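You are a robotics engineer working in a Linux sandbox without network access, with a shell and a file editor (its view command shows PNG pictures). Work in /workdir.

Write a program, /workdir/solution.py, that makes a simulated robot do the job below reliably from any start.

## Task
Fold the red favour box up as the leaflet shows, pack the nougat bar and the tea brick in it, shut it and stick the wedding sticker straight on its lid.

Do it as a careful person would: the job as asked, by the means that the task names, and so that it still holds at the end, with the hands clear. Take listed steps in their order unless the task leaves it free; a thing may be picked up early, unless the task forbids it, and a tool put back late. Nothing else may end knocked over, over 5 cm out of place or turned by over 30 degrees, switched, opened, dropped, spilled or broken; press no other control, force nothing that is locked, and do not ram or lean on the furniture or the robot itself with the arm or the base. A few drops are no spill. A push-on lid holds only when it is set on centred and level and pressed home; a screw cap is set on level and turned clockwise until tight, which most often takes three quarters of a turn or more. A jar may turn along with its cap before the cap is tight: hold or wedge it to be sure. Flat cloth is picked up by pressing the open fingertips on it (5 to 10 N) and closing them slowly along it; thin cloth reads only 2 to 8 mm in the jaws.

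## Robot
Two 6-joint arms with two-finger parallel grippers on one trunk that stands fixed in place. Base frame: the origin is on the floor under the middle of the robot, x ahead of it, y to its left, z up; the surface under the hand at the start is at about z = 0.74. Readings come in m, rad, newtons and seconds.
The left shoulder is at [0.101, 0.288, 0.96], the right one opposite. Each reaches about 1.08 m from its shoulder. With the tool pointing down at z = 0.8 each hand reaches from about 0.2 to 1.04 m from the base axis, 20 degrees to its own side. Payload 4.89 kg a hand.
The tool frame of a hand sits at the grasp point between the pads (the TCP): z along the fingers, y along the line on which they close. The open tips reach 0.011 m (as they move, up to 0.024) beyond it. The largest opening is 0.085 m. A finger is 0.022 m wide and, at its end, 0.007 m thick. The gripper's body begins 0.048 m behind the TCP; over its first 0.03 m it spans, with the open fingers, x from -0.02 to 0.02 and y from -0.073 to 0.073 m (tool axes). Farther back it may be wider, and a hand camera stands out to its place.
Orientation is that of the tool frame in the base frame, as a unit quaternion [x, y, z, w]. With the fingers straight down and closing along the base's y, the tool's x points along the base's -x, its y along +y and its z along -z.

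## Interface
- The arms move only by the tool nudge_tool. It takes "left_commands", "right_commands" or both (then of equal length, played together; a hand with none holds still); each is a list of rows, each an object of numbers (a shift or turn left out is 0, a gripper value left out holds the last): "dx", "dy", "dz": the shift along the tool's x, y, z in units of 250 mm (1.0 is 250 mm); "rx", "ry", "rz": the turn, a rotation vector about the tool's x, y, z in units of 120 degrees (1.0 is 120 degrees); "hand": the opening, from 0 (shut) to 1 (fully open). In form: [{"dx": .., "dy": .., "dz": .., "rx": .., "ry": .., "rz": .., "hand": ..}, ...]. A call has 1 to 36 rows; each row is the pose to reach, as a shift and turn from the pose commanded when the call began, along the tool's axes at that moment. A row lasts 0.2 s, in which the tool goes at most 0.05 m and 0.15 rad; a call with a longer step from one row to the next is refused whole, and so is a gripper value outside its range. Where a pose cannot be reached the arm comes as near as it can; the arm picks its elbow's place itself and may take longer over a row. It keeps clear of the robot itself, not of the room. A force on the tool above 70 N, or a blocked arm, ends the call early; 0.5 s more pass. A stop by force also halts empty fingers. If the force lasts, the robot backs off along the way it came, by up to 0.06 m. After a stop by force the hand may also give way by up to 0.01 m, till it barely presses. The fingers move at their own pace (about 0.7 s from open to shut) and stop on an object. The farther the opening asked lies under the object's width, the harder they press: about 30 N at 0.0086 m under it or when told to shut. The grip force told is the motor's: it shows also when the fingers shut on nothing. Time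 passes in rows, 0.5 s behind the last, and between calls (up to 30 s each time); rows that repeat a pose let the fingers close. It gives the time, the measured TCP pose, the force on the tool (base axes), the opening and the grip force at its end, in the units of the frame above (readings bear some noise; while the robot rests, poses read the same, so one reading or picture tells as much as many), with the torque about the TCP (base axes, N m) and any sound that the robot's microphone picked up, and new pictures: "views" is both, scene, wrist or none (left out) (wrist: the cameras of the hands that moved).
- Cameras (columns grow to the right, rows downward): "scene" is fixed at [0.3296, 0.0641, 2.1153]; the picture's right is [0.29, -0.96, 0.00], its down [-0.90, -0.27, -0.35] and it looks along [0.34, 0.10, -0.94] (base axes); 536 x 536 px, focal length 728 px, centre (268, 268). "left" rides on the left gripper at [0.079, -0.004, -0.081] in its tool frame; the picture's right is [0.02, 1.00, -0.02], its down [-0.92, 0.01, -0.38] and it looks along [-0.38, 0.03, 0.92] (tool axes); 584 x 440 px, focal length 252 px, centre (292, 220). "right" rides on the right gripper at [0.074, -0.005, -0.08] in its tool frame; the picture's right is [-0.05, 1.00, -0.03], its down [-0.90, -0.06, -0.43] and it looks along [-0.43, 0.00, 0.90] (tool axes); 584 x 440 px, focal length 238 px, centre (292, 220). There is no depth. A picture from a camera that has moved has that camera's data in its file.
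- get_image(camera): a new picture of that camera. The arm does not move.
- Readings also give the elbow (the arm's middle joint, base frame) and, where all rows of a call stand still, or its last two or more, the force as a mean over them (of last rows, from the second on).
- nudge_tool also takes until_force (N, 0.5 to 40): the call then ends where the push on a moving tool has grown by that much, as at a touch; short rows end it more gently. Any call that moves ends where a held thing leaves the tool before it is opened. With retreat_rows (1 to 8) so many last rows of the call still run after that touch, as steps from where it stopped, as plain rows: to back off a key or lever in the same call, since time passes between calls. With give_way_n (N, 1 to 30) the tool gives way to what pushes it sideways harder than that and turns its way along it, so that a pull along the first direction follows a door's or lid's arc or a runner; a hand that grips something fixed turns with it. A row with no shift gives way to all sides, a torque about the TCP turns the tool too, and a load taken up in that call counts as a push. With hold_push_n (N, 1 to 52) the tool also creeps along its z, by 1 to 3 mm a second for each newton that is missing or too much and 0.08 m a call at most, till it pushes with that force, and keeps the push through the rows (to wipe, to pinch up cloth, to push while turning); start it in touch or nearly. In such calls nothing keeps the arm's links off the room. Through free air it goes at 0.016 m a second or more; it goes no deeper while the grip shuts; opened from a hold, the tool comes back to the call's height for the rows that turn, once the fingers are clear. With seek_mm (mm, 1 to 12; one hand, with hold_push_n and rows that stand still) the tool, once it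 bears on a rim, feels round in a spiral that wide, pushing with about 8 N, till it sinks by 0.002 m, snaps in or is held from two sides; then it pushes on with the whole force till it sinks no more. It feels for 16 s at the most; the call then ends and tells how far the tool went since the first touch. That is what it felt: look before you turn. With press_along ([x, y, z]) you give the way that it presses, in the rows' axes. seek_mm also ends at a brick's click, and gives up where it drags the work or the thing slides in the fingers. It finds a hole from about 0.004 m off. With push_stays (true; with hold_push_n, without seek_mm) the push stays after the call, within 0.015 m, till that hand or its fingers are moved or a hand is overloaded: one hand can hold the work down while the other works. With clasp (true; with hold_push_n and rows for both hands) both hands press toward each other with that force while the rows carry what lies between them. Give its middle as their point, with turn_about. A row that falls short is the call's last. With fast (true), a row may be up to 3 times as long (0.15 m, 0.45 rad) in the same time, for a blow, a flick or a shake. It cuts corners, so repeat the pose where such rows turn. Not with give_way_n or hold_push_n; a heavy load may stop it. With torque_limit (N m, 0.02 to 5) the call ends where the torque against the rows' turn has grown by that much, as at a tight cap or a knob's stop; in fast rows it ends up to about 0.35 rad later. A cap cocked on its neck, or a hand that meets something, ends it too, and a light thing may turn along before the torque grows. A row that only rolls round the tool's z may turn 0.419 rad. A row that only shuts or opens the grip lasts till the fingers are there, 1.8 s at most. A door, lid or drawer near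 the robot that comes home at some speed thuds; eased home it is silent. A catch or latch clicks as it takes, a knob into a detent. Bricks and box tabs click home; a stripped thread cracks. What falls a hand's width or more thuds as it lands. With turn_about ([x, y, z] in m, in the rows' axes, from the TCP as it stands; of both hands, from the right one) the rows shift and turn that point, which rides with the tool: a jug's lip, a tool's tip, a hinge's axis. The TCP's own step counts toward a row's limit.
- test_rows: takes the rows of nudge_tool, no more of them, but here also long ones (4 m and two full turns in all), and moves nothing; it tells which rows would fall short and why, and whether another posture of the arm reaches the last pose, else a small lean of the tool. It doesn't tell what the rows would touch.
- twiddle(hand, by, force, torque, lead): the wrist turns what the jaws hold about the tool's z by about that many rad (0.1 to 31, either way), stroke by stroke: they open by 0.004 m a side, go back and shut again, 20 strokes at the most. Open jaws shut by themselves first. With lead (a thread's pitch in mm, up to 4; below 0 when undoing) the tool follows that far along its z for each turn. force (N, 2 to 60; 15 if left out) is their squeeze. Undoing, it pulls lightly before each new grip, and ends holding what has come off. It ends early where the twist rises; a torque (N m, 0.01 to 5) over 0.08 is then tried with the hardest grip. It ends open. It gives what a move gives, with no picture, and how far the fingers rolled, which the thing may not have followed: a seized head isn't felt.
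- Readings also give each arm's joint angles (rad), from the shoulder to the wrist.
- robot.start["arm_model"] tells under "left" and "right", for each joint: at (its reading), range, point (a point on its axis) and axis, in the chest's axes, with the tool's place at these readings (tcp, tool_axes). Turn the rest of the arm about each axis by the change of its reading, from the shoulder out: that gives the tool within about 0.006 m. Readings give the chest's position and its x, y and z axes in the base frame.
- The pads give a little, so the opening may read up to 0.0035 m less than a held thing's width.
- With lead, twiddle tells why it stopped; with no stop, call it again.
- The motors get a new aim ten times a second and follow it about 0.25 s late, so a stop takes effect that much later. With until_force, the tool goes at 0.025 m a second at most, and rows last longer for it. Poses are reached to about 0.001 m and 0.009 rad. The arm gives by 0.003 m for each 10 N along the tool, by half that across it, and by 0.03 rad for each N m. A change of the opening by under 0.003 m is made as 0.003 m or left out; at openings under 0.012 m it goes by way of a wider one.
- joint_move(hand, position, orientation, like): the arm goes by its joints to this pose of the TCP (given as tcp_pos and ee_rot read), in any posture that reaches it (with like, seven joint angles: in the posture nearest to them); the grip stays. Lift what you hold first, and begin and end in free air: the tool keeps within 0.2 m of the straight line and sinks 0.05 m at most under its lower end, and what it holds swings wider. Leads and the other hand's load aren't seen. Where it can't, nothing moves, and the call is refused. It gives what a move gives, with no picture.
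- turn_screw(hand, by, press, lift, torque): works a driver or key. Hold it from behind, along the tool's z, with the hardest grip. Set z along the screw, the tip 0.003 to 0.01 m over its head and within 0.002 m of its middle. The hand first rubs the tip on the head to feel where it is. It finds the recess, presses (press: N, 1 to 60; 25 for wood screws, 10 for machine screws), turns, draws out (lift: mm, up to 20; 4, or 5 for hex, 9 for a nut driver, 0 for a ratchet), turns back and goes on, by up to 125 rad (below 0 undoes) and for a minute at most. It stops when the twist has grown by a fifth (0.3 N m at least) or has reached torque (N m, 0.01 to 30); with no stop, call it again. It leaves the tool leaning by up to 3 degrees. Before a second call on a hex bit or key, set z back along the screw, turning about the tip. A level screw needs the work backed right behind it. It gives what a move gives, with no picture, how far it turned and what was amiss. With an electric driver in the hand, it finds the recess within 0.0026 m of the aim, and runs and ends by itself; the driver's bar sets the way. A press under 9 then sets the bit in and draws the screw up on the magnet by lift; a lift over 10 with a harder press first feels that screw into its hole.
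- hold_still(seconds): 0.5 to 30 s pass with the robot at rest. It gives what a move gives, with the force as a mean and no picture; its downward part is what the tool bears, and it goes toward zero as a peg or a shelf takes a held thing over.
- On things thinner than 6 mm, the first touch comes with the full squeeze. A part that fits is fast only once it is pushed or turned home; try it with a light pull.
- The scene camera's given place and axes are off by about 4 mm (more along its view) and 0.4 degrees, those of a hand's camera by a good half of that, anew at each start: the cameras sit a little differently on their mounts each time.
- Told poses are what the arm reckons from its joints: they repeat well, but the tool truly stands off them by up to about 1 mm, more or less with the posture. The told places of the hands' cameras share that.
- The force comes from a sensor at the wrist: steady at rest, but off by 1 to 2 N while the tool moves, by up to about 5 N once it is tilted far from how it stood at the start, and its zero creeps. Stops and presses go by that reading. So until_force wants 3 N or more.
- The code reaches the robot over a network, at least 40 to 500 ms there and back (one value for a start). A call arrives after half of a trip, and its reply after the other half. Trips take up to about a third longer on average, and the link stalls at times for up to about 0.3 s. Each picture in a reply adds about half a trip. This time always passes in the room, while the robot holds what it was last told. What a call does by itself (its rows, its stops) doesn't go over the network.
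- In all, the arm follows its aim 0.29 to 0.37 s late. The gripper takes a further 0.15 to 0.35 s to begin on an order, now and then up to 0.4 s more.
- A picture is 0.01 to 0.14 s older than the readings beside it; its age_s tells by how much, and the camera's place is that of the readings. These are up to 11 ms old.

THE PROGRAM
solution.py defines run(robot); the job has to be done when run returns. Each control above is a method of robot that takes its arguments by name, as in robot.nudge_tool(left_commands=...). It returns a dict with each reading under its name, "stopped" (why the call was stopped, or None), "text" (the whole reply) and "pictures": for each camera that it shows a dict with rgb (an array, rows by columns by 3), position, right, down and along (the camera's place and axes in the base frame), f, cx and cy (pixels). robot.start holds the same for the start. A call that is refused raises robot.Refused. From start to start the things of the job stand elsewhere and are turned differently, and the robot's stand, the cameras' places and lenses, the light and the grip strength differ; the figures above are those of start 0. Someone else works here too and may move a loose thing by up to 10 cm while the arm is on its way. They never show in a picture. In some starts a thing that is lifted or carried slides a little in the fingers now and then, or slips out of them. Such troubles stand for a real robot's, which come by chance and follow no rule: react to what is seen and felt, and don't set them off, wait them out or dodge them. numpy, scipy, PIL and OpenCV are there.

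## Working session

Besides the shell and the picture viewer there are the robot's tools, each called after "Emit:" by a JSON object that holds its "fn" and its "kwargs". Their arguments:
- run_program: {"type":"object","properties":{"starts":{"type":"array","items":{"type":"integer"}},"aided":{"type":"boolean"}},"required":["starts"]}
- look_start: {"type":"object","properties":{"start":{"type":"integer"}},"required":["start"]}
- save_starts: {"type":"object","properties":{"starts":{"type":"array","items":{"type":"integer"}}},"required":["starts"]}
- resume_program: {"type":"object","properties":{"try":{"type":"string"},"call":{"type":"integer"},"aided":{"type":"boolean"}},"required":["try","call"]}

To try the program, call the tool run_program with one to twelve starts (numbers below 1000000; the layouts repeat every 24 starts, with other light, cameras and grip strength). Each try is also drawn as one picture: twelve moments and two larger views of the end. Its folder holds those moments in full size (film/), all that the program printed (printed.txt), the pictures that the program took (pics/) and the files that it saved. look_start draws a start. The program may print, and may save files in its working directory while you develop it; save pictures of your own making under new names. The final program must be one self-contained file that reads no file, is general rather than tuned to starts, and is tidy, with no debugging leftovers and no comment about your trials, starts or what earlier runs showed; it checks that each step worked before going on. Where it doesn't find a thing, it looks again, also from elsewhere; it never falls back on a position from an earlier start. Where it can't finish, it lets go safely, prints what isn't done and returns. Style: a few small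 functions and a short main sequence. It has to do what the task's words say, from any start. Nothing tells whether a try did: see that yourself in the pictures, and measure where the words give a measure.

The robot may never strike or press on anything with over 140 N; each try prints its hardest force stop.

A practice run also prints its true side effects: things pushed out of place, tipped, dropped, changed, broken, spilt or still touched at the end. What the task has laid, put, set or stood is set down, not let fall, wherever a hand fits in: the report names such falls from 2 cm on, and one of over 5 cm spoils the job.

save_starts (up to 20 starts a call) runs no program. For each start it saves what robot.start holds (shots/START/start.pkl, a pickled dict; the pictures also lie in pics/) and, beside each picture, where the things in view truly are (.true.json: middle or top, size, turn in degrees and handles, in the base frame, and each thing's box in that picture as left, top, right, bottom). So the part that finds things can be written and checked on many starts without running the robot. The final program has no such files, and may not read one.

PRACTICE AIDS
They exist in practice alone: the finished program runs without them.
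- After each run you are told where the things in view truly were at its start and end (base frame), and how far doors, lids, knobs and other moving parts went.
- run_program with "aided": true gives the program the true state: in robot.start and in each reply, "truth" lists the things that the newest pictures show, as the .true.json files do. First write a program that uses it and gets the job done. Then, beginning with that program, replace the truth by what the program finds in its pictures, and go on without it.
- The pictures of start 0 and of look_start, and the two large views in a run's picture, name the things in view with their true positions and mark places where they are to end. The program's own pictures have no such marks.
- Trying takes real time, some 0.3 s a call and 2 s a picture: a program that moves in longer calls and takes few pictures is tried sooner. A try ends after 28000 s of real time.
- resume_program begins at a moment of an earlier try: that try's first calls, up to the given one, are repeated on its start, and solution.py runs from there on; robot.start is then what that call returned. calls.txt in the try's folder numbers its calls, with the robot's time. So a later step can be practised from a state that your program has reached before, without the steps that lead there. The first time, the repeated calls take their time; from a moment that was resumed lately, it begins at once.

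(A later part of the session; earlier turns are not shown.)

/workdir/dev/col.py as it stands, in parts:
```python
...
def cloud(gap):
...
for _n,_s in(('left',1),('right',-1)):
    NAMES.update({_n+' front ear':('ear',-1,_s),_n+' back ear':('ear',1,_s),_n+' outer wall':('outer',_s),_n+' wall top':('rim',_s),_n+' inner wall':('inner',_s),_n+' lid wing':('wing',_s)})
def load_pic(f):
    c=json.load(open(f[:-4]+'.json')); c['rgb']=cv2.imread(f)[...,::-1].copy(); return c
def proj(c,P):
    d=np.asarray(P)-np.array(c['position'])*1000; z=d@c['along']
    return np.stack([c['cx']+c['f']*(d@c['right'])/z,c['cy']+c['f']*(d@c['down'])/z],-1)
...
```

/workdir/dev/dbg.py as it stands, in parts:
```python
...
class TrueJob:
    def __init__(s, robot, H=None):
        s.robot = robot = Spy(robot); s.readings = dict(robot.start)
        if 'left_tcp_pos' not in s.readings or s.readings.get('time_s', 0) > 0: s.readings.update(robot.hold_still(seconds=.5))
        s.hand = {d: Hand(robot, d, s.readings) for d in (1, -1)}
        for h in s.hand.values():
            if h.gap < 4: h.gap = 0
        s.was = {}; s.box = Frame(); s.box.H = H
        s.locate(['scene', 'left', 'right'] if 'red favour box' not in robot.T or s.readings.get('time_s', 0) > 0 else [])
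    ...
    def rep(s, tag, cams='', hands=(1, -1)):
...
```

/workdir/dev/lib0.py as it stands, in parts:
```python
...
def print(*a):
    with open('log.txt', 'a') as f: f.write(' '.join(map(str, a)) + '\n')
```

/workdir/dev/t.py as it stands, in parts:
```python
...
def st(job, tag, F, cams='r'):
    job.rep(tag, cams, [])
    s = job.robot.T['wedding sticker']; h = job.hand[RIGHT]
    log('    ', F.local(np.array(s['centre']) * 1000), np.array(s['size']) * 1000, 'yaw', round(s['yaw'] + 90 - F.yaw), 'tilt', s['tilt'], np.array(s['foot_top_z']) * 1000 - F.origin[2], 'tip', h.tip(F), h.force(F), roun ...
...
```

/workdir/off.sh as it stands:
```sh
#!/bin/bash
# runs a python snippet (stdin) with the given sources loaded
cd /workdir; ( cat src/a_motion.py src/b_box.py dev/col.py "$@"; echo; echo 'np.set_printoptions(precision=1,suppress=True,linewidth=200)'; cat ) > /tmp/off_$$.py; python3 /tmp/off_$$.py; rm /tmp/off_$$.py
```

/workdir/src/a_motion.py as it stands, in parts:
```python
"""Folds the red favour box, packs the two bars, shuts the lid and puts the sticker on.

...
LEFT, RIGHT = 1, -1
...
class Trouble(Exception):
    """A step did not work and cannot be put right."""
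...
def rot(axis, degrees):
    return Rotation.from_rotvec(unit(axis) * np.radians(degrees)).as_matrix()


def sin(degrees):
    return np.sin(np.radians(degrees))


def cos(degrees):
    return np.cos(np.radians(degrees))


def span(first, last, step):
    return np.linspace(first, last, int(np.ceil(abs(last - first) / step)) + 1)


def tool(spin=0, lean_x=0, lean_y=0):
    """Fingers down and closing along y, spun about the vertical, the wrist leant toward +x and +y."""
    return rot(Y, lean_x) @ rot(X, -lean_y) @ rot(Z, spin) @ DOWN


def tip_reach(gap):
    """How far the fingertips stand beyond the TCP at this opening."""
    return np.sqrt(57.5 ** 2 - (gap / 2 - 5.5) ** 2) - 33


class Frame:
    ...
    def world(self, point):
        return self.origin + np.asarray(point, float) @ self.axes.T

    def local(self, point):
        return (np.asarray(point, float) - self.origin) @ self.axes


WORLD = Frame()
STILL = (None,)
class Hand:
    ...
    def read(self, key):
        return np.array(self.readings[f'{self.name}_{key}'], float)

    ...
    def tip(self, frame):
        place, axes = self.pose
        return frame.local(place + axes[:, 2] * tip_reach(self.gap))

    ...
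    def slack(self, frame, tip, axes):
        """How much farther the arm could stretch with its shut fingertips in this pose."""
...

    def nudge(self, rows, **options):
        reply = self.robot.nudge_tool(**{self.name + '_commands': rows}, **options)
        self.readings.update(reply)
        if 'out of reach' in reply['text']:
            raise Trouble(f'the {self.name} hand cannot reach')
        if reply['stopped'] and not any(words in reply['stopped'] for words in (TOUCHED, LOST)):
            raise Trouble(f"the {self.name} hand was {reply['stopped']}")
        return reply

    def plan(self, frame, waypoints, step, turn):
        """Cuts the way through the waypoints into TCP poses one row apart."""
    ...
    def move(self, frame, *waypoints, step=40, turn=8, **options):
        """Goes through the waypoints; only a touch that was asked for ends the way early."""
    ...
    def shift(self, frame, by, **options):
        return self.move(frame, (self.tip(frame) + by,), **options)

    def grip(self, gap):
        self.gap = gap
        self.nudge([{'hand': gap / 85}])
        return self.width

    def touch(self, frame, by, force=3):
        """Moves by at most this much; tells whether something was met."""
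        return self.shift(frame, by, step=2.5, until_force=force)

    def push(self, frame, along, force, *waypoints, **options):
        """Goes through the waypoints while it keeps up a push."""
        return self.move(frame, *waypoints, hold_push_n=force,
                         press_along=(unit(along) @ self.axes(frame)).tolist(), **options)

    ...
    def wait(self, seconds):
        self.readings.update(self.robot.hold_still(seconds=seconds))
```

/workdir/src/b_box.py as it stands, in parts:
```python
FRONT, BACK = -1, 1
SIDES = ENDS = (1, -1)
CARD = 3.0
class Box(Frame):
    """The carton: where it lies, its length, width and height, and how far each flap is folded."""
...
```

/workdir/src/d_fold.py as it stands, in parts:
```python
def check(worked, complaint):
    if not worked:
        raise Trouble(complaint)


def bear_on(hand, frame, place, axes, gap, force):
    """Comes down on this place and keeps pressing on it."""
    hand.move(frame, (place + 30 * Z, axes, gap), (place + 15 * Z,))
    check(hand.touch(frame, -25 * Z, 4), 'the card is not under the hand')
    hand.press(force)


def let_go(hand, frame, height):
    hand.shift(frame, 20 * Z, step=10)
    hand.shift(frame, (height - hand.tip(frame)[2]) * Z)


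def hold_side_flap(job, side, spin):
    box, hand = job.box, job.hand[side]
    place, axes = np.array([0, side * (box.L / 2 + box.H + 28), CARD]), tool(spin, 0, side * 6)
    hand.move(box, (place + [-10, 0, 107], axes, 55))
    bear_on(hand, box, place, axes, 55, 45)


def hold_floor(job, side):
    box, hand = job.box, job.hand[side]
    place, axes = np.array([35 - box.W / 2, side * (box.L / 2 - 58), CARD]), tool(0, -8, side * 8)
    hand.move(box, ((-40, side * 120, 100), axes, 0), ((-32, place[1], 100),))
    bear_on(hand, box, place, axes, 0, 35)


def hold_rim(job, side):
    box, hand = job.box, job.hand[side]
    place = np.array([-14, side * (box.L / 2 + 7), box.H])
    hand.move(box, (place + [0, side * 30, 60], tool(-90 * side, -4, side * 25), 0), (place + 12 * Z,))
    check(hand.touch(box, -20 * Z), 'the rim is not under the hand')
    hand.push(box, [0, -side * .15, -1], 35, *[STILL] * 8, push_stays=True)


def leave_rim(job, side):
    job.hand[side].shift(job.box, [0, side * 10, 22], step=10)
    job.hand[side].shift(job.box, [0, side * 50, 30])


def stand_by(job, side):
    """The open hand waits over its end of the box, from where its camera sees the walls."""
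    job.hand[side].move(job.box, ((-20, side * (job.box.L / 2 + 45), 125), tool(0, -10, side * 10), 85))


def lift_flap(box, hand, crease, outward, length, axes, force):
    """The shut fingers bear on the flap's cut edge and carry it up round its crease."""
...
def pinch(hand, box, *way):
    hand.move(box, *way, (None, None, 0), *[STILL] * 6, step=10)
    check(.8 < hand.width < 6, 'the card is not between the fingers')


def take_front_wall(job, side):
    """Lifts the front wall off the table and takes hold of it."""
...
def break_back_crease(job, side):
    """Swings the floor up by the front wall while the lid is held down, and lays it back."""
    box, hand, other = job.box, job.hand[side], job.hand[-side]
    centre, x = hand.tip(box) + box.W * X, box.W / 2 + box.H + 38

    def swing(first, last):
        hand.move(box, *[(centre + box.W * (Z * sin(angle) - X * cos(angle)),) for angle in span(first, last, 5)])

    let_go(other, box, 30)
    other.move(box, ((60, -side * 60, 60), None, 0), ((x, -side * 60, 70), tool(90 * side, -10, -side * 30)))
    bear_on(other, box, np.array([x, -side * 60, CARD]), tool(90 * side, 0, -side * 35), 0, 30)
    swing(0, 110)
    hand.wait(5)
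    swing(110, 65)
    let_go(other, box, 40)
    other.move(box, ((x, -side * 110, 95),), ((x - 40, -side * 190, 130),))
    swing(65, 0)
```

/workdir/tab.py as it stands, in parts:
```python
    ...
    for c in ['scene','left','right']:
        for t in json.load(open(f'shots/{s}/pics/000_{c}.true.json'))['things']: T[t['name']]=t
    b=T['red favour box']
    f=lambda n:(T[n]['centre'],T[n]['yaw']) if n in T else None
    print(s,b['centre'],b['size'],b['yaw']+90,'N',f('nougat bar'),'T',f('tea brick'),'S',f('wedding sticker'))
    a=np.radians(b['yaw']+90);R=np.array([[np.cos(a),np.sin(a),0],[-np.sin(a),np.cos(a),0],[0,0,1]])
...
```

```bash
cd /workdir && python3 - <<'E'
s=open('src/d_fold.py').read()
s=s.replace("""((x, -side * 60, 70), tool(90 * side, -10, -side * 30)))
    bear_on(other, box, np.array([x, -side * 60, CARD]), tool(90 * side, 0, -side * 35), 0, 30)""","""((x, -side * 60, 70), tool(0, -10, -side * 30)))
    bear_on(other, box, np.array([x, -side * 60, CARD]), tool(-90 * side, 0, -side * 35), 0, 30)""")
s+='''

def wall_point(box, end, angle, y, radius=None):
    """Where the shut fingertips are when they bear on the outside of a long wall."""
    radius = radius or box.H - 11
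    return np.array([end * (box.W / 2 + 11 + radius * cos(angle) + 1.5 * sin(angle)), y,
                     CARD + radius * sin(angle) - 1.5 * cos(angle)])


def overfold_wall(job, hand, end, way):
    """Presses a long wall far past upright, and farther if it springs back too much."""
    box, angle = job.box, 148
    for _ in range(3):
        arc = [(wall_point(box, end, a, hand.side * 35),) for a in span(133, angle, 3)]
        hand.move(box, *way[1:], *arc, step=12)
        for _ in range(5):
            miss = hand.tip(box)[2] - arc[-1][0][2] if hand.force(box)[2] < 45 else 0
            hand.move(box, (hand.tip(box) - .9 * miss * Z,), *[STILL] * 4)
        hand.move(box, *way[::-1], step=15)
        rest = job.angle(('wall', end), 85)
        if rest > 84 or angle == 162:
            break
        angle = min(angle + (87 - rest) / .6, 162)
    check(75 < rest < 100, 'a long wall does not stay upright')


def raise_back_wall(job, side):
    box, hand = job.box, job.hand[side]
    edge, radius = side * (box.L / 2 - 16), box.H + box.W + 5

    def under_lid(angle, short=0):
        lean = np.interp(angle, [40, 90], [-15, 0])
        axes = tool(0, lean, side * np.interp(angle, [50, 90], [42, 55]))
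        place = box.W / 2 * X + radius * (X * cos(angle) + Z * sin(angle)) + rot(Y, lean) @ [11, edge, -15]
        return place + axes[:, 2] * (25 - short), axes, 0

    check(job.angle(('wall', BACK), 55) > 38, 'the back wall does not come up')
    hand.move(box, under_lid(35, 70), *map(under_lid, span(35, 108, 5)), (wall_point(box, BACK, 108, edge, 140),))
    way = [(wall_point(box, BACK, angle, edge), tool(0, 0, side * 55)) for angle in (65, 108, 120, 133)]
    overfold_wall(job, hand, BACK, [*way, (wall_point(box, BACK, 133, side * 35), tool(0, 0, side * 25))])
    behind = box.W / 2 + 55
    hand.move(box, ((behind, edge, 70),), ((behind, edge + side * 30, 90),), ((behind - 5, side * 180, 110),), step=15)


def raise_front_wall(job, side):
    box, hand = job.box, job.hand[side]
    before = -box.W / 2 - 75
    way = [(wall_point(box, FRONT, angle, side * 35),) for angle in span(50, 133, 12)]
    hand.move(box, ((-40, side * 190, 100), tool(0, -10, side * 15)), ((before, side * 35, 90),),
              ((before, side * 35, 15), tool(0, 0, side * 10)), way[0])
    overfold_wall(job, hand, FRONT, way)
    hand.shift(box, 55 * Z)


def fold_long_walls(job, side):
    """One hand folds, the other keeps the blank down; that one is left on its side flap."""
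    box, hand = job.box, job.hand[side]
    take_front_wall(job, side)
    break_back_crease(job, side)
    job.hand[-side].move(box, ((0, -side * (box.L / 2 + box.H + 28), 110), tool(0, 0, -side * 10)))
    hold_side_flap(job, -side, 90 * side)
    hand.grip(70)
    hand.move(box, (hand.tip(box) + [-20, 0, 50],), ((0, side * 190, 150), tool(0, -10, side * 45), 0))
    raise_back_wall(job, side)
    raise_front_wall(job, side)


def turn_front_ear(job, side):
    """Takes the ear between the fingers and turns it in about its crease."""
    box, hand = job.box, job.hand[side]

    def at(angle, gap=4.5, lift=0):
        turn = rot(Y, box.folds['wall', FRONT] - 91) @ rot(Z, -side * angle)
        crease = np.array([-box.W / 2, side * (box.L / 2 - 3.5), lift])
        return crease + turn @ [0, side * (.45 * box.W - 13), box.H - 27], turn @ tool(90 * side), gap

    now = box.folds['ear', FRONT, side]
    hand.move(box, at(now, 44, 55), at(now, 44), at(now), *[STILL] * 4, *map(at, span(now, 140, 8)), *[STILL] * 15)
    hand.move(box, *map(at, span(140, 82, 8)), at(82, 16), STILL, STILL, at(82, 16, 60))


def sweep_back_ear(job, side):
    """The shut fingers pass under the lid's wing, come behind the ear and sweep it round."""
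    box, hand = job.box, job.hand[side]
    way = [((box.W / 2 + x, side * (box.L / 2 - 3.5 + y), z), tool(0, lean_x, side * lean_y), 0)
           for x, y, z, lean_x, lean_y in [
               (-55, 72, 60, 0, 52), (36, 62, 30, 0, 52), (36, 26, 14, 0, 52), (0, 28, 14, -3, 52),
               (-20, 26, 16, -10, 50), (-34, 16, 20, -16, 42), (-38, 4, 22, -20, 30), (-38, -12, 20, -20, 25),
               (-34, -23, 15, -21, 20), (-28, -30, 11, -23, 15)]]
    hand.move(box, ((-50, side * (box.L / 2 + 40), 110), tool(0, -5, side * 25), 0), *way[:3])
    hand.move(box, *way[3:], *[STILL] * 20, step=6)
    hand.move(box, *way[-2:4:-1], ((0, side * (box.L / 2 + 40), 50),), step=15)


def fold_ears(job, side):
    stand_by(job, side)
    for end, fold in ((FRONT, turn_front_ear), (BACK, sweep_back_ear)):
        job.angle(('ear', end, side), -10)
        for _ in range(3):
            fold(job, side)
            stand_by(job, side)
            if job.angle(('ear', end, side), 50, 80) > 60:
                break
        check(job.box.folds['ear', end, side] > 45, 'an ear does not stay folded in')


def raise_outer_wall(job, side):
    """Lifts the end of the side flap, takes hold of it and pulls the outer wall upright."""
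    box, hand, out = job.box, job.hand[side], side * Y
    crease = out * (box.L / 2 + box.H + 3.4)
    for force in (13, 17, 20, 20):
        hand.move(box, (crease + 40 * out + 110 * Z, tool(-90 * side), 0))
        lift_flap(box, hand, crease, out, box.H + 1, tool(-90 * side), force)
        hand.move(box, (crease + 44 * out + (box.H + 15) * Z, tool(), 70))
        if job.angle(('inner', side), 35) > 20:
            break
    else:
        raise Trouble('a side flap does not come up')
    pinch(hand, box, (crease + 44 * out + 16 * Z, tool(0, 0, side * 20)), (crease + 26 * out + 20 * Z,),
          (crease + 3 * out + (box.H - 20) * Z, tool(0, -6)))
    centre = hand.tip(box) - box.H * out
    hand.move(box, *[(centre + box.H * (out * cos(angle) + Z * sin(angle)),) for angle in span(0, 86, 5)], *[STILL] * 15)
    hand.grip(50)
    hand.shift(box, 40 * Z + 20 * out)
    box.folds.update({('outer', side): 48, ('rim', side): 20, ('inner', side): 25})
    job.look(('outer', side), ('inner', side))


def crease_rim(job, side):
    """Tips the inner wall over into the box and presses the rim between the two walls flat."""
    box, hand = job.box, job.hand[side]

    def at(out, up):
        return (-6, side * (box.L / 2 + out + 11), box.H + up), tool(-90 * side, -12), 0

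    hand.move(box, at(95, 70), at(95, 10))
    hand.move(box, at(50, 0), at(20, 16), at(-4, 22), at(-14, 14), step=10)
    hand.push(box, -Z, 35, *[STILL] * 5, push_stays=True)
    hand.push(box, -Z, 35, (hand.tip(box) - side * 7 * Y,), *[STILL] * 20, step=1.5, push_stays=True)
    job.rep('pressed', 's' + hand.name[0], [side])
    hand.move(box, at(-15, 10), at(0, 20), at(60, 20), step=10)


def roll_inner_wall(job, side):
    """Straddles both walls of the side and shuts them on the ears."""
    box, hand, high = job.box, job.hand[side], job.box.H - 14

    def at(angle, radius, lean, gap, short=0):
        axes = tool(0, -7, side * lean)
        outside = np.array([3, side * (box.L / 2 + radius * cos(angle) + 2), 1.5 + radius * sin(angle)])
        return outside - side * axes[:, 1] * max(gap, 11) / 2 - short * axes[:, 2], axes, gap

    hand.move(box, at(42, high, 45, 55, 50), STILL)
    hand.move(box, at(45, high, 45, 55), at(60, high, 45, 55), at(75, high, 38, 54), at(89, high, 25, 52),
              at(90, high - 3, 0, 52), at(90, high - 16, 0, 48), at(90, 22, 0, 36), STILL, step=5, turn=4)
    for wide in (30, 20, 20, 20):
        hand.move(box, at(90, 14.5, 0, wide), STILL, STILL, STILL, step=3)
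        hand.move(box, at(90, 15.5, 0, 14), at(90, 16.5, 0, 2), at(90, 22.5, 0, 2), step=.5)
        job.rep('shut', 's' + hand.name[0], [side])
        if hand.width < 11:
            break
    hand.grip(24)
    hand.shift(box, 65 * Z)


def press_tabs_home(job, side):
    box, hand = job.box, job.hand[side]
    hand.move(box, ((-6, side * (box.L / 2 - 3), box.H + 15), tool(-90 * side, -12), 0))
    hand.touch(box, -20 * Z)
    hand.push(box, -Z, 40, *[STILL] * 12)
    hand.shift(box, 35 * Z)


def fold_side(job, side):
    raise_outer_wall(job, side)
    crease_rim(job, side)
    roll_inner_wall(job, side)
    press_tabs_home(job, side)
    stand_by(job, side)
    job.box.folds.update({(flap, side): 90 for flap in ('outer', 'rim', 'inner')})
    job.box.folds.update({('ear', end, side): 90 for end in ENDS})
    job.look(('outer', side), ('wall', FRONT), ('wall', BACK))
    check(job.box.folds['outer', side] > 84, 'a side wall does not hold')


def sweep_wing(job, side, depth):
    """The shut fingers come behind the wing and sweep it round till it nearly lies on the lid."""
    box, hand = job.box, job.hand[side]
    way = [((box.W / 2 + x, side * (box.L / 2 - 10.4 + y), box.H + 2.5 + z), tool(0, lean_x, side * lean_y), 0)
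           for x, y, z, lean_x, lean_y in [
               (-58, 85, 52, 0, 50), (30, 80, 50, 0, 50), (30, 32, 32, 0, 50), (0, 32, 32, -3, 50),
               (-24, 28, 32, -10, 48), (-38, 14, 34, -16, 44), (-40, 0, 36, -20, 40), (-38, -14, 36, -24, 35),
               (-30, -28, 36, -28, 25), (depth - 19, -36, 36, -30, 15)]]
    hand.move(box, *way[:3])
    hand.move(box, *way[3:], *[STILL] * 20, step=6)
    job.rep('held', 'slr', [side])
    hand.move(box, *way[-2:4:-1], ((0, side * (box.L / 2 + 40), box.H + 50),), step=15)


def fold_wing(job, side):
    depth = -6
    for _ in range(3):
        sweep_wing(job, side, depth)
        stand_by(job, side)
        rest = job.angle(('wing', side), 60, 70)
        if rest > 87:
            return
        depth = min(depth + (91 - rest), 6)
    check(rest > 80, 'a wing of the lid does not stay folded')


def lid_point(box, lid, tuck, radius, off=0):
    """A point on the tuck flap, or off its outer face, at these angles of the lid and the flap."""
    def ray(angle):
        return Z * cos(angle) - X * sin(angle)

    return [box.W / 2, 0, box.H + 2.5] + (box.W - 3) * ray(lid) + radius * ray(lid + tuck) + off * ray(lid + tuck - 90)


def fold_tuck_flap(job, side):
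    """Holds the tuck flap and bends it forward while the lid leans back, out of the way of the packing."""
    box, hand = job.box, job.hand[side]

    def at(part, gap=0, off=0):
        lid, tuck = -55 * part, 112 * part
        return lid_point(box, lid, tuck, box.H - 32 + off) + side * 20 * Y, tool(-90 * side, -lid - tuck, side * 20), gap

    hand.move(box, ((-20, side * 120, 280), at(0)[1], 70), at(0, 70, 45))
    pinch(hand, box, at(0, 70))
    hand.move(box, *map(at, span(0, 1, .05)), *[STILL] * 15)
    hand.move(box, *map(at, span(1, .58, .07)), at(.58, 30), STILL, STILL, at(.58, 30, 50))
    box.folds.update({'lid': -28, 'tuck': 64})
    hand.move(box, ((-30, side * 150, 230), tool(0, -15, side * 10)))
    stand_by(job, side)
    job.look('lid', 'tuck')
    check(box.folds['tuck'] > 45, 'the tuck flap does not stay folded')


def fold_box(job):
    box, hands = job.box, job.hand
    first = max(SIDES, key=lambda side: min(hands[side].slack(box, (230, side * 60, 80), tool(0, -15, side * 42)),
                                            hands[-side].slack(box, (165, -side * 60, 0), tool(0, 0, -side * 35))))
    fold_long_walls(job, first)
    fold_ears(job, first)
    hold_side_flap(job, first, -90 * first)
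    let_go(hands[-first], box, 110)
    fold_ears(job, -first)
    for side in (first, -first):
        let_go(hands[side], box, 110)
        stand_by(job, side)
        hold_floor(job, -side)
        job.look()
        fold_side(job, side)
    let_go(hands[first], box, 110)
    stand_by(job, first)
    for side in (RIGHT, LEFT):
        job.look()
        hold_rim(job, -side)
        fold_wing(job, side)
        if side == RIGHT:
            leave_rim(job, -side)
            stand_by(job, -side)
    fold_tuck_flap(job, LEFT)


def shut_lid(job, side):
    """Straddles the lid and its tuck flap, guides the flap in behind the front wall and presses the lid down."""
    box, hand = job.box, job.hand[side]

    def at(lid, tuck, radius, lean, gap=None):
        front, across, normal = lid_point(box, lid, tuck, radius, 2.5), rot(Y, -lean) @ X, rot(Y, -lid) @ X
        gap = gap or (lid_point(box, lid, 0, 0, 1.5) - front) @ normal / (across @ normal)
        return front + across * gap / 2 + side * 25 * Y, tool(-90 * side, -lean), gap

    place, axes, gap = at(-32, 45, 42, 0, 36)
    hand.move(box, ((-30, side * 120, 260), axes, gap), (place + [-40, 0, 50],), (place + 30 * Z,), (place,))
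    hand.move(box, at(-20, 75, 40, 0, 36), at(0, 88, 36, 0, 38), at(20, 100, 34, 0), at(40, 108, 34, 8),
              at(55, 114, 34, 15), at(64, 112, 32, 15), at(72, 104, 24, 12), step=8)
    job.rep('in', 's' + hand.name[0], [side])
    hand.move(box, ((18 - box.W / 2, side * 25, box.H + 12), tool(-90 * side, 0, side * 5), 50), step=6)
    hand.touch(box, -14 * Z, 10)
    hand.wait(5)
    hand.shift(box, 60 * Z, step=10)
    box.folds.update({'lid': 90, 'tuck': 90})
    job.look('lid')
    check(box.folds['lid'] > 86, 'the lid does not stay shut')
'''
open('src/d_fold.py','w').write(s)
E
```

```text
(no output)
```

```bash
cd /workdir && python3 - <<'E'
s=open('src/a_motion.py').read()
s=s.replace('''    def nudge(self, rows''','''    def within_reach(self, frame, tip, axes):
        """These tool axes, with the wrist leant toward the shoulder as far as the reach needs."""
        about = np.cross(tip - frame.local(self.shoulder), Z)
        for lean in range(40):
            if self.slack(frame, tip, rot(about, lean) @ axes) > 10:
                return rot(about, lean) @ axes
        raise Trouble(f'the {self.name} hand cannot reach')

    def nudge(self, rows''')
open('src/a_motion.py','w').write(s)
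E
cat > src/e_pack.py <<'E'


def round_the_lid(job, bar, height):
    """The way between the left end of the box and a bar."""
    box = job.box
    (x, y, _), clear = box.local(bar.origin), box.L / 2 + 125
    return [((-35, clear, height),), ((min(x, 170), max(y, clear), height),)]


def pick_bar(job, name):
    """Takes the bar across its middle; tells whether it is held."""
    hand = job.hand[LEFT]
    bar = job.find_bar(name)
    hand.move(job.box, *round_the_lid(job, bar, 125))
    for _ in range(4):
        axes = hand.within_reach(bar, 60 * Z, tool())
        hand.move(bar, (60 * Z, axes, 85))
        aim, bar = bar.origin, job.find_bar(name)
        if np.linalg.norm(bar.origin - aim) < 25:
            break
    hand.move(bar, (25 * Z, axes, 58))
    hand.move(bar, (-2 * Z,), (None, None, 30), *[STILL] * 5, step=10)
    hand.shift(bar, 35 * Z, step=10)
    return hand.width > 35


def set_bar_down(job, name, x, lean):
    box, hand = job.box, job.hand[LEFT]
    bar = job.find_bar(name)
    pitch = np.degrees(np.arcsin(hand.axes(bar)[0, 2]))
    axes = rot(Y, lean) @ tool(-90, 0, pitch)
    near, far = round_the_lid(job, bar, 45)
    hand.move(box, far, (*near, axes), ((-35, box.L / 2 + 110, box.H + 35),), ((-35, 0, box.H + 35),), step=20)
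    along = box.local(job.find_bar(name).origin)[1] - hand.tip(box)[1]
    hand.move(box, ((-10, -along, box.H + 10),), ((x, -along, 36),), step=10)
    hand.touch(box, -28 * Z, 4)
    job.rep('down', 'sl', [1])
    hand.move(box, (hand.tip(box) + Z, None, 47), *[STILL] * 4)
    hand.move(box, ((x + 25 * sin(lean), -along, 45),), ((-25, 0, box.H + 25),), step=10)


def push_bar_back(job):
    box, hand = job.box, job.hand[LEFT]
    hand.move(box, ((-25, 0, box.H + 20), tool(-90, 10), 0), STILL, STILL, ((-25, 0, 30),), ((-27, 0, 15),), step=15)
    hand.move(box, ((box.W / 2 - 50, 0, 15), tool(-90, -6)), step=5, turn=3)
    hand.move(box, ((-8, 0, 30),), ((-25, 0, box.H + 25),), step=15)


def pack(job):
    box, hand = job.box, job.hand[LEFT]
    first, second = sorted(BARS, key=lambda name: np.linalg.norm(job.find_bar(name).origin - hand.shoulder))
    for name, x, lean in ((first, 3, -4), (second, -14 - .5 * (box.W - 107), 10)):
        check(pick_bar(job, name), f'the {name} is not in the hand')
        set_bar_down(job, name, x, lean)
        job.find_bar(name)
        if name == first:
            push_bar_back(job)
        job.find_bar(name)
        hand.move(box, ((-45, 30, 120),))
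        stand_by(job, LEFT)


def peel_sticker(job):
    """Pinches the end that overhangs the feeder and peels the rest off upward."""
    box, hand = job.box, job.hand[RIGHT]
    sticker = job.find_sticker()
    for _ in range(4):
        hand.move(sticker, ((-40, 0, 70), tool(0, -25), 85))
        aim, sticker = sticker.origin, job.find_sticker()
        hand.move(sticker, ((-60, 0, 35), tool(90, -50)))
        sticker = job.find_sticker()
        if np.linalg.norm(sticker.origin - aim) < 25:
            break
    hand.move(sticker, ((-55, 0, 16), tool(90, -58), 30))
    hand.move(sticker, ((-50, 0, 7),), ((-25, 0, 7),), STILL, (None, None, 0), *[STILL] * 6, step=8)
    job.rep('pinched', 'r', [-1])
    hand.move(sticker, ((-17, 0, 22), tool(90, -52)), ((-10, 0, 41),), step=2, turn=3)
    hand.move(sticker, ((-15, 0, 75),), step=5)


def stick_on(job):
    """Sets the sticker's far edge on the lid, lays it down, and presses it on all over."""
    box, hand, other = job.box, job.hand[RIGHT], job.hand[LEFT]
    peel_sticker(job)
    job.look()
    spot = Frame(box.world([0, -20, box.H + 1]), box.yaw)
    hand.move(spot, ((-15, 0, 85), tool(90, -66)), step=15)
    hand.move(spot, ((-11, 0, 55),), *[((38 - 62.5 * cos(a), 0, 62.5 * sin(a)),) for a in span(38, 9, 4)], step=5)
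    other.move(spot, ((28, 40, 50), tool(-90, 0, 15), 0))
    bear_on(other, spot, 28 * X, None, 0, 12)
    hand.move(spot, (hand.tip(spot) + [2, 0, 4], None, 12), STILL, STILL, STILL)
    hand.shift(spot, -33 * X, step=1.5)
    hand.shift(spot, [-20, -120, 90])
    other.shift(spot, 15 * Z)
    for x in (28, 9, -9, -28):
        for y in (-15, 15):
            other.move(spot, ((x, y, 8), tool(-90)), ((x, y, 2),))
            other.push(spot, -Z, 12, *[STILL] * 8)
            other.shift(spot, 12 * Z)
    stand_by(job, LEFT)
    job.look('lid')
    job.find_sticker()


def main(robot):
    job = Job(robot)
    job.survey()
    fold_box(job)
    pack(job)
    shut_lid(job, LEFT)
    leave_rim(job, RIGHT)
    stand_by(job, LEFT)
    stick_on(job)
E
cat > dev/fake.py <<'E'
import pickle, sys, collections
from scipy.spatial import cKDTree
BARS = ('nougat bar', 'tea brick')
def check(*a): pass
def truth_of(s):
    T = {}
    for c in ['scene', 'left', 'right']:
        for t in json.load(open(f'shots/{s}/pics/000_{c}.true.json'))['things']: T[t['name'].replace('red favour box ', '')] = t
    return T
class FakeHand(Hand):
    def move(self, frame, *way, step=40, turn=8, **o):
        poses = self.plan(frame, [w for w in way if w is not STILL] or [STILL], 25, 15)
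        f = sys._getframe(1)
        while f.f_code.co_name in ('shift', 'touch', 'push', 'press', 'bear_on', 'pinch', 'let_go', 'lift_flap'): f = f.f_back
        tag = f'{f.f_code.co_name}/{self.name[0]}'
        for p, R, g in poses:
            self.readings[self.name + '_tcp_pos'] = p / 1000; self.readings[self.name + '_ee_rot'] = Rotation.from_matrix(R).as_quat(); self.gap = g
            self.job.audit(self, tag)
        return True
    def touch(self, frame, by, force=3): return self.shift(frame, np.array(by) * .6)
    def grip(self, g): self.gap = g
    def wait(self, s): pass
    width = property(lambda s: 10)
class Job:
    def __init__(s, n):
        class R: start = pickle.load(open(f'shots/{n}/start.pkl', 'rb'))
        s.readings = dict(R.start); s.hand = {d: FakeHand(R, d, s.readings) for d in SIDES}
        for h in s.hand.values(): h.job = s
        s.T = T = truth_of(n); b = T['red favour box']; P = lambda k: np.array(T[k]['pivot']) * 1000
        H = np.mean([np.linalg.norm(P(a + ' wall top') - P(a + ' outer wall')) for a in ('left', 'right') if a + ' wall top' in T and a + ' outer wall' in T])
        s.box = Box(np.array(b['centre']) * 1000 - 1.5 * Z, b['yaw'] + 90, (*np.array(b['size'][:2]) * 1000, H))
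        s.bad = {}; Job.last = s
    def survey(s): pass
    def look(s, *a): pass
    def rep(s, *a): pass
    def angle(s, flap, guess, r=0):
        v = {50: 90, 60: 92, 85: 87}.get(guess, guess); s.box.folds[flap] = v; return v
    def find_bar(s, n): t = s.T[n]; return Frame(np.array(t['centre']) * 1000, (t['yaw'] + 150) % 180 - 150)
    def find_sticker(s): t = s.T['wedding sticker']; return Frame(np.array(t['centre']) * 1000, t['yaw'] + 90)
    def note(s, k, v, lim):
        if v < lim: s.bad[k] = min(s.bad.get(k, 1e9), v)
    def audit(s, h, tag):
        tip, R = h.tip(WORLD), h.axes(WORLD)
        s.note(tag + ' reach', h.slack(WORLD, tip + R[:, 2] * (tip_reach(0) - tip_reach(h.gap)), R), 8)
        C = lambda h: cloud(round(h.gap / 5) * 5)[0][::5] @ h.axes(WORLD).T + h.tip(WORLD)
        P = C(h)
        for n in ('label feeder', *BARS):
            if n in BARS and any(w in tag for w in ('bar', 'pack', 'shut', 'stick')): continue
            t = s.T[n]; Q = abs(Frame(np.array(t['centre']) * 1000, t['yaw']).local(P)) - np.array(t['size']) * 500
            s.note(tag + ' ' + n.split()[0], (np.linalg.norm(np.maximum(Q, 0), axis=1) + np.minimum(Q.max(1), 0)).min(), 5)
        o = s.hand[-h.side]
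        if np.linalg.norm(o.tip(WORLD) - tip) < 260: s.note(tag + ' hands', cKDTree(C(o)).query(P, distance_upper_bound=40)[0].min(), 22)
def audit(starts):
    for n in starts:
        main(n); b = Job.last.box
        print(n, f'({b.origin[0]:.0f},{b.origin[1]:.0f},{b.yaw:.0f})', '; '.join(f'{k} {v:.0f}' for k, v in Job.last.bad.items()), flush=True)
E
(./off.sh src/d_fold.py src/e_pack.py dev/fake.py <<< 'audit(range(12))' > /tmp/a1 2>&1 &) ; ./off.sh src/d_fold.py src/e_pack.py dev/fake.py <<< 'audit(range(12,24))' > /tmp/a2 2>&1; sleep 3; cat /tmp/a1 /tmp/a2
```

```text
0 (713,193,-1) take_front_wall/l hands 11; break_back_crease/r hands 21; roll_inner_wall/l hands 0; roll_inner_wall/r hands 1; set_bar_down/l hands 0
1 (739,-200,6) take_front_wall/r hands 14; break_back_crease/l hands 22; raise_outer_wall/r label -7; roll_inner_wall/r hands 4; roll_inner_wall/l hands 1; fold_tuck_flap/l reach 2; set_bar_down/l hands 0; set_bar_down/l reach -257; set_bar_down/l label -37; push_bar_back/l reach -18; pick_bar/l reach 5; shut_lid/l reach -105; stick_on/l reach -46
Traceback (most recent call last):
  File "/tmp/off_5142.py", line 875, in <module>
    audit(range(12,24))
    ~~~~~^^^^^^^^^^^^^^
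  File "/tmp/off_5142.py", line 871, in audit
    main(n); b = Job.last.box
    ~~~~^^^
  File "/tmp/off_5142.py", line 811, in main
    fold_box(job)
    ~~~~~~~~^^^^^
  File "/tmp/off_5142.py", line 660, in fold_box
    fold_long_walls(job, first)
    ~~~~~~~~~~~~~~~^^^^^^^^^^^^
  File "/tmp/off_5142.py", line 475, in fold_long_walls
    take_front_wall(job, side)
    ~~~~~~~~~~~~~~~^^^^^^^^^^^
  File "/tmp/off_5142.py", line 390, in take_front_wall
    bear_on(job.hand[-side], box, np.array([box.W / 2 - 37, side * 15, CARD]), tool(90 * side, 0, -side * 35), 50, 52)
    ~~~~~~~^^^^^^^^^^^^^^^^^^^^^^^^^^^^^^^^^^^^^^^^^^^^^^^^^^^^^^^^^^^^^^^^^^^^^^^^^^^^^^^^^^^^^^^^^^^^^^^^^^^^^^^^^^^
  File "/tmp/off_5142.py", line 316, in bear_on
    hand.move(frame, (place + 30 * Z, axes, gap), (place + 15 * Z,))
    ~~~~~~~~~^^^^^^^^^^^^^^^^^^^^^^^^^^^^^^^^^^^^^^^^^^^^^^^^^^^^^^^
  File "/tmp/off_5142.py", line 834, in move
    self.job.audit(self, tag)
    ~~~~~~~~~~~~~~^^^^^^^^^^^
  File "/tmp/off_5142.py", line 865, in audit
    t = s.T[n]; Q = abs(Frame(np.array(t['centre']) * 1000, t['yaw']).local(P)) - np.array(t['size']) * 500
        ~~~^^^
KeyError: 'label feeder'
```

```bash
cd /workdir && pkill -f off_; python3 - <<'E'
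s=open('dev/fake.py').read()
s=s.replace("""    return T
class FakeHand""","""    t = T['wedding sticker']; T['label feeder'] = dict(centre=Frame(np.array(t['centre']) * 1000, t['yaw'] + 90).world([45, 0, -37]) / 1000, yaw=t['yaw'], size=[.12, .118, .075])
    return T
class FakeHand""")
s=s.replace("""    def find_bar(s, n): t = s.T[n]; return""","""    def find_bar(s, n):
        t = s.T[n]
        if sys._getframe(1).f_code.co_name == 'set_bar_down': return Frame(s.hand[1].tip(WORLD), (t['yaw'] + 150) % 180 - 150)
        return""")
open('dev/fake.py','w').write(s)
E
cat > aud.sh <<'E'
#!/bin/bash
cd /workdir; export OMP_NUM_THREADS=1 OPENBLAS_NUM_THREADS=1
./off.sh src/d_fold.py src/e_pack.py dev/fake.py <<< 'audit(range(12))' > /tmp/a1 2>&1 & ./off.sh src/d_fold.py src/e_pack.py dev/fake.py <<< 'audit(range(12,24))' > /tmp/a2 2>&1; wait; cat /tmp/a1 /tmp/a2
E
chmod +x aud.sh; time ./aud.sh
```

```text
0 (713,193,-1) take_front_wall/l hands 11; break_back_crease/r hands 21; roll_inner_wall/l hands 0; roll_inner_wall/r hands 1
1 (739,-200,6) take_front_wall/r hands 14; break_back_crease/l hands 22; raise_outer_wall/r label -6; roll_inner_wall/r hands 4; roll_inner_wall/l hands 1; fold_tuck_flap/l reach 2; push_bar_back/l reach -18; pick_bar/l reach 5; shut_lid/l reach -105; stick_on/l reach -46
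2 (723,-143,-9) take_front_wall/r hands 13; break_back_crease/l hands 21; break_back_crease/l reach -7; sweep_back_ear/r label -2; roll_inner_wall/r hands 2; roll_inner_wall/l hands 2; pick_bar/l reach 4; shut_lid/l reach -80; stick_on/l reach 6
3 (701,154,-2) take_front_wall/l hands 11; break_back_crease/r hands 21; break_back_crease/r label -14; roll_inner_wall/l hands 2; roll_inner_wall/r hands 1
4 (708,-110,-8) take_front_wall/r hands 14; break_back_crease/l hands 20; sweep_back_ear/l nougat -1; roll_inner_wall/r hands 1; roll_inner_wall/l hands 1; shut_lid/l reach -46
5 (770,246,18) take_front_wall/r reach -19; take_front_wall/l hands 13; break_back_crease/r reach -132; break_back_crease/r hands 22; fold_long_walls/r reach -83; fold_box/r reach 7; sweep_back_ear/r label 1; sweep_back_ear/r reach -54; roll_inner_wall/l hands 2; raise_outer_wall/r reach 3; roll_inner_wall/r hands 1; roll_inner_wall/r reach 4; sweep_wing/r reach -50
6 (763,-91,-27) take_front_wall/r hands 13; break_back_crease/l hands 21; break_back_crease/l reach -109; fold_long_walls/l reach -84; sweep_back_ear/l reach -62; sweep_back_ear/l tea -0; roll_inner_wall/r hands 3; roll_inner_wall/l hands 2; sweep_wing/l reach -64; fold_tuck_flap/l reach -39; pick_bar/l reach -71; shut_lid/l reach -109
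7 (735,-68,-7) take_front_wall/r hands 15; roll_inner_wall/r hands 1; roll_inner_wall/l hands 1; shut_lid/l reach -61
8 (718,135,4) take_front_wall/l hands 13; break_back_crease/r hands 20; sweep_back_ear/l tea -2; roll_inner_wall/l hands 1; roll_inner_wall/r hands 1
9 (740,-143,-7) take_front_wall/r hands 15; break_back_crease/l reach -16; sweep_back_ear/r label -18; raise_outer_wall/r label 1; roll_inner_wall/r hands 1; roll_inner_wall/l hands 1; fold_tuck_flap/l reach -5; shut_lid/l reach -105; stick_on/l reach -9
10 (727,-5,-18) take_front_wall/r hands 14; break_back_crease/l hands 22; break_back_crease/l reach -9; roll_inner_wall/r hands 1; roll_inner_wall/l hands 2; shut_lid/l reach -29
11 (747,-36,19) take_front_wall/l hands 11; break_back_crease/r hands 21; break_back_crease/r reach -20; fold_long_walls/r reach 3; sweep_back_ear/r label -17; roll_inner_wall/l hands 2; raise_outer_wall/r label -33; roll_inner_wall/r label 3; roll_inner_wall/r hands 1; shut_lid/l reach -4
12 (751,62,27) take_front_wall/l hands 12; break_back_crease/r hands 21; break_back_crease/r reach -86; fold_long_walls/r reach -63; sweep_back_ear/r reach -45; sweep_back_ear/r label -36; roll_inner_wall/l hands 1; roll_inner_wall/r hands 2; sweep_wing/r reach -47
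13 (739,126,23) take_front_wall/l hands 12; break_back_crease/r hands 20; break_back_crease/r reach -75; fold_long_walls/r reach -42; sweep_back_ear/r reach -17; sweep_back_ear/r label -3; roll_inner_wall/l hands 5; roll_inner_wall/r hands 6; sweep_wing/r reach -17
14 (761,-74,13) take_front_wall/l hands 10; break_back_crease/r hands 20; break_back_crease/r reach 1; hold_side_flap/r label 1; sweep_back_ear/r label -37; roll_inner_wall/l hands 1; raise_outer_wall/r label 4; roll_inner_wall/r hands 0; shut_lid/l reach -43
15 (763,123,6) take_front_wall/l hands 13; break_back_crease/r hands 21; break_back_crease/r reach -23; sweep_back_ear/l nougat -2; roll_inner_wall/l hands 1; roll_inner_wall/r hands 1
16 (708,178,1) take_front_wall/l hands 9; break_back_crease/r hands 21; sweep_back_ear/r label -2; roll_inner_wall/l hands 2; roll_inner_wall/r hands 2
17 (728,-194,-39) take_front_wall/l reach -6; take_front_wall/r hands 15; break_back_crease/l reach -175; fold_long_walls/l reach -153; hold_side_flap/l reach -13; fold_box/l reach -8; stand_by/l reach -0; sweep_back_ear/l reach -133; roll_inner_wall/r hands 3; raise_outer_wall/l reach -15; roll_inner_wall/l reach -21; roll_inner_wall/l hands 3; sweep_wing/l reach -135; fold_tuck_flap/l reach -89; push_bar_back/l reach -16; pick_bar/l reach -24; set_bar_down/l reach -31; pack/l reach -6; shut_lid/l reach -152; stick_on/l reach -23
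18 (739,118,-8) take_front_wall/r hands 12; break_back_crease/l hands 22; sweep_back_ear/l nougat -2; roll_inner_wall/r hands 1; roll_inner_wall/l hands 1
19 (718,87,16) take_front_wall/l hands 9; break_back_crease/r hands 21; break_back_crease/r reach -5; break_back_crease/r label -3; roll_inner_wall/l hands 3; roll_inner_wall/r hands 4
20 (735,100,-12) take_front_wall/r hands 14; roll_inner_wall/r hands 4; roll_inner_wall/l hands 5
21 (763,-1,-31) take_front_wall/r hands 13; break_back_crease/l hands 20; break_back_crease/l reach -94; fold_long_walls/l reach -80; sweep_back_ear/l reach -69; roll_inner_wall/r hands 1; roll_inner_wall/l hands 0; sweep_wing/l reach -71; fold_tuck_flap/l reach -1; pick_bar/l reach -80; shut_lid/l reach -56
22 (730,-22,-11) take_front_wall/r hands 14; break_back_crease/l hands 22; roll_inner_wall/r hands 1; roll_inner_wall/l hands 1; pick_bar/l reach 8; shut_lid/l reach -35
23 (755,-2,-20) take_front_wall/r hands 13; break_back_crease/l hands 21; break_back_crease/l reach -43; fold_long_walls/l reach -17; sweep_back_ear/r label -6; sweep_back_ear/l reach 7; roll_inner_wall/r hands 1; roll_inner_wall/l hands 1; sweep_wing/l reach 5; pick_bar/l reach -20; shut_lid/l reach -49
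real	0m13.168s
user	0m25.869s
sys	0m0.163s
```

```bash
cd /workdir && ./off.sh <<'E'
out=[]
for s in range(24):
    c=load_pic(f'shots/{s}/pics/000_scene.png')
    xs,ys=np.meshgrid(np.arange(1350,450,-4.),np.arange(700,-700,-4.),indexing='ij')
    uv=proj(c,np.stack([xs,ys,0*xs+740],-1)).astype(np.float32)-.5
    im=cv2.remap(c['rgb'][...,::-1],uv,None,cv2.INTER_LINEAR)
    cv2.line(im,(175,0),(175,225),(255,255,0),1); cv2.line(im,(0,162),(350,162),(255,255,0),1)
    cv2.putText(im,str(s),(3,15),0,.55,(0,255,255),2); out.append(im)
out.append(out[0]*0)
cv2.imwrite('v/m1.png',np.vstack([np.hstack(out[i:i+5]) for i in range(0,25,5)]))
E
```

```text
(no output)
```

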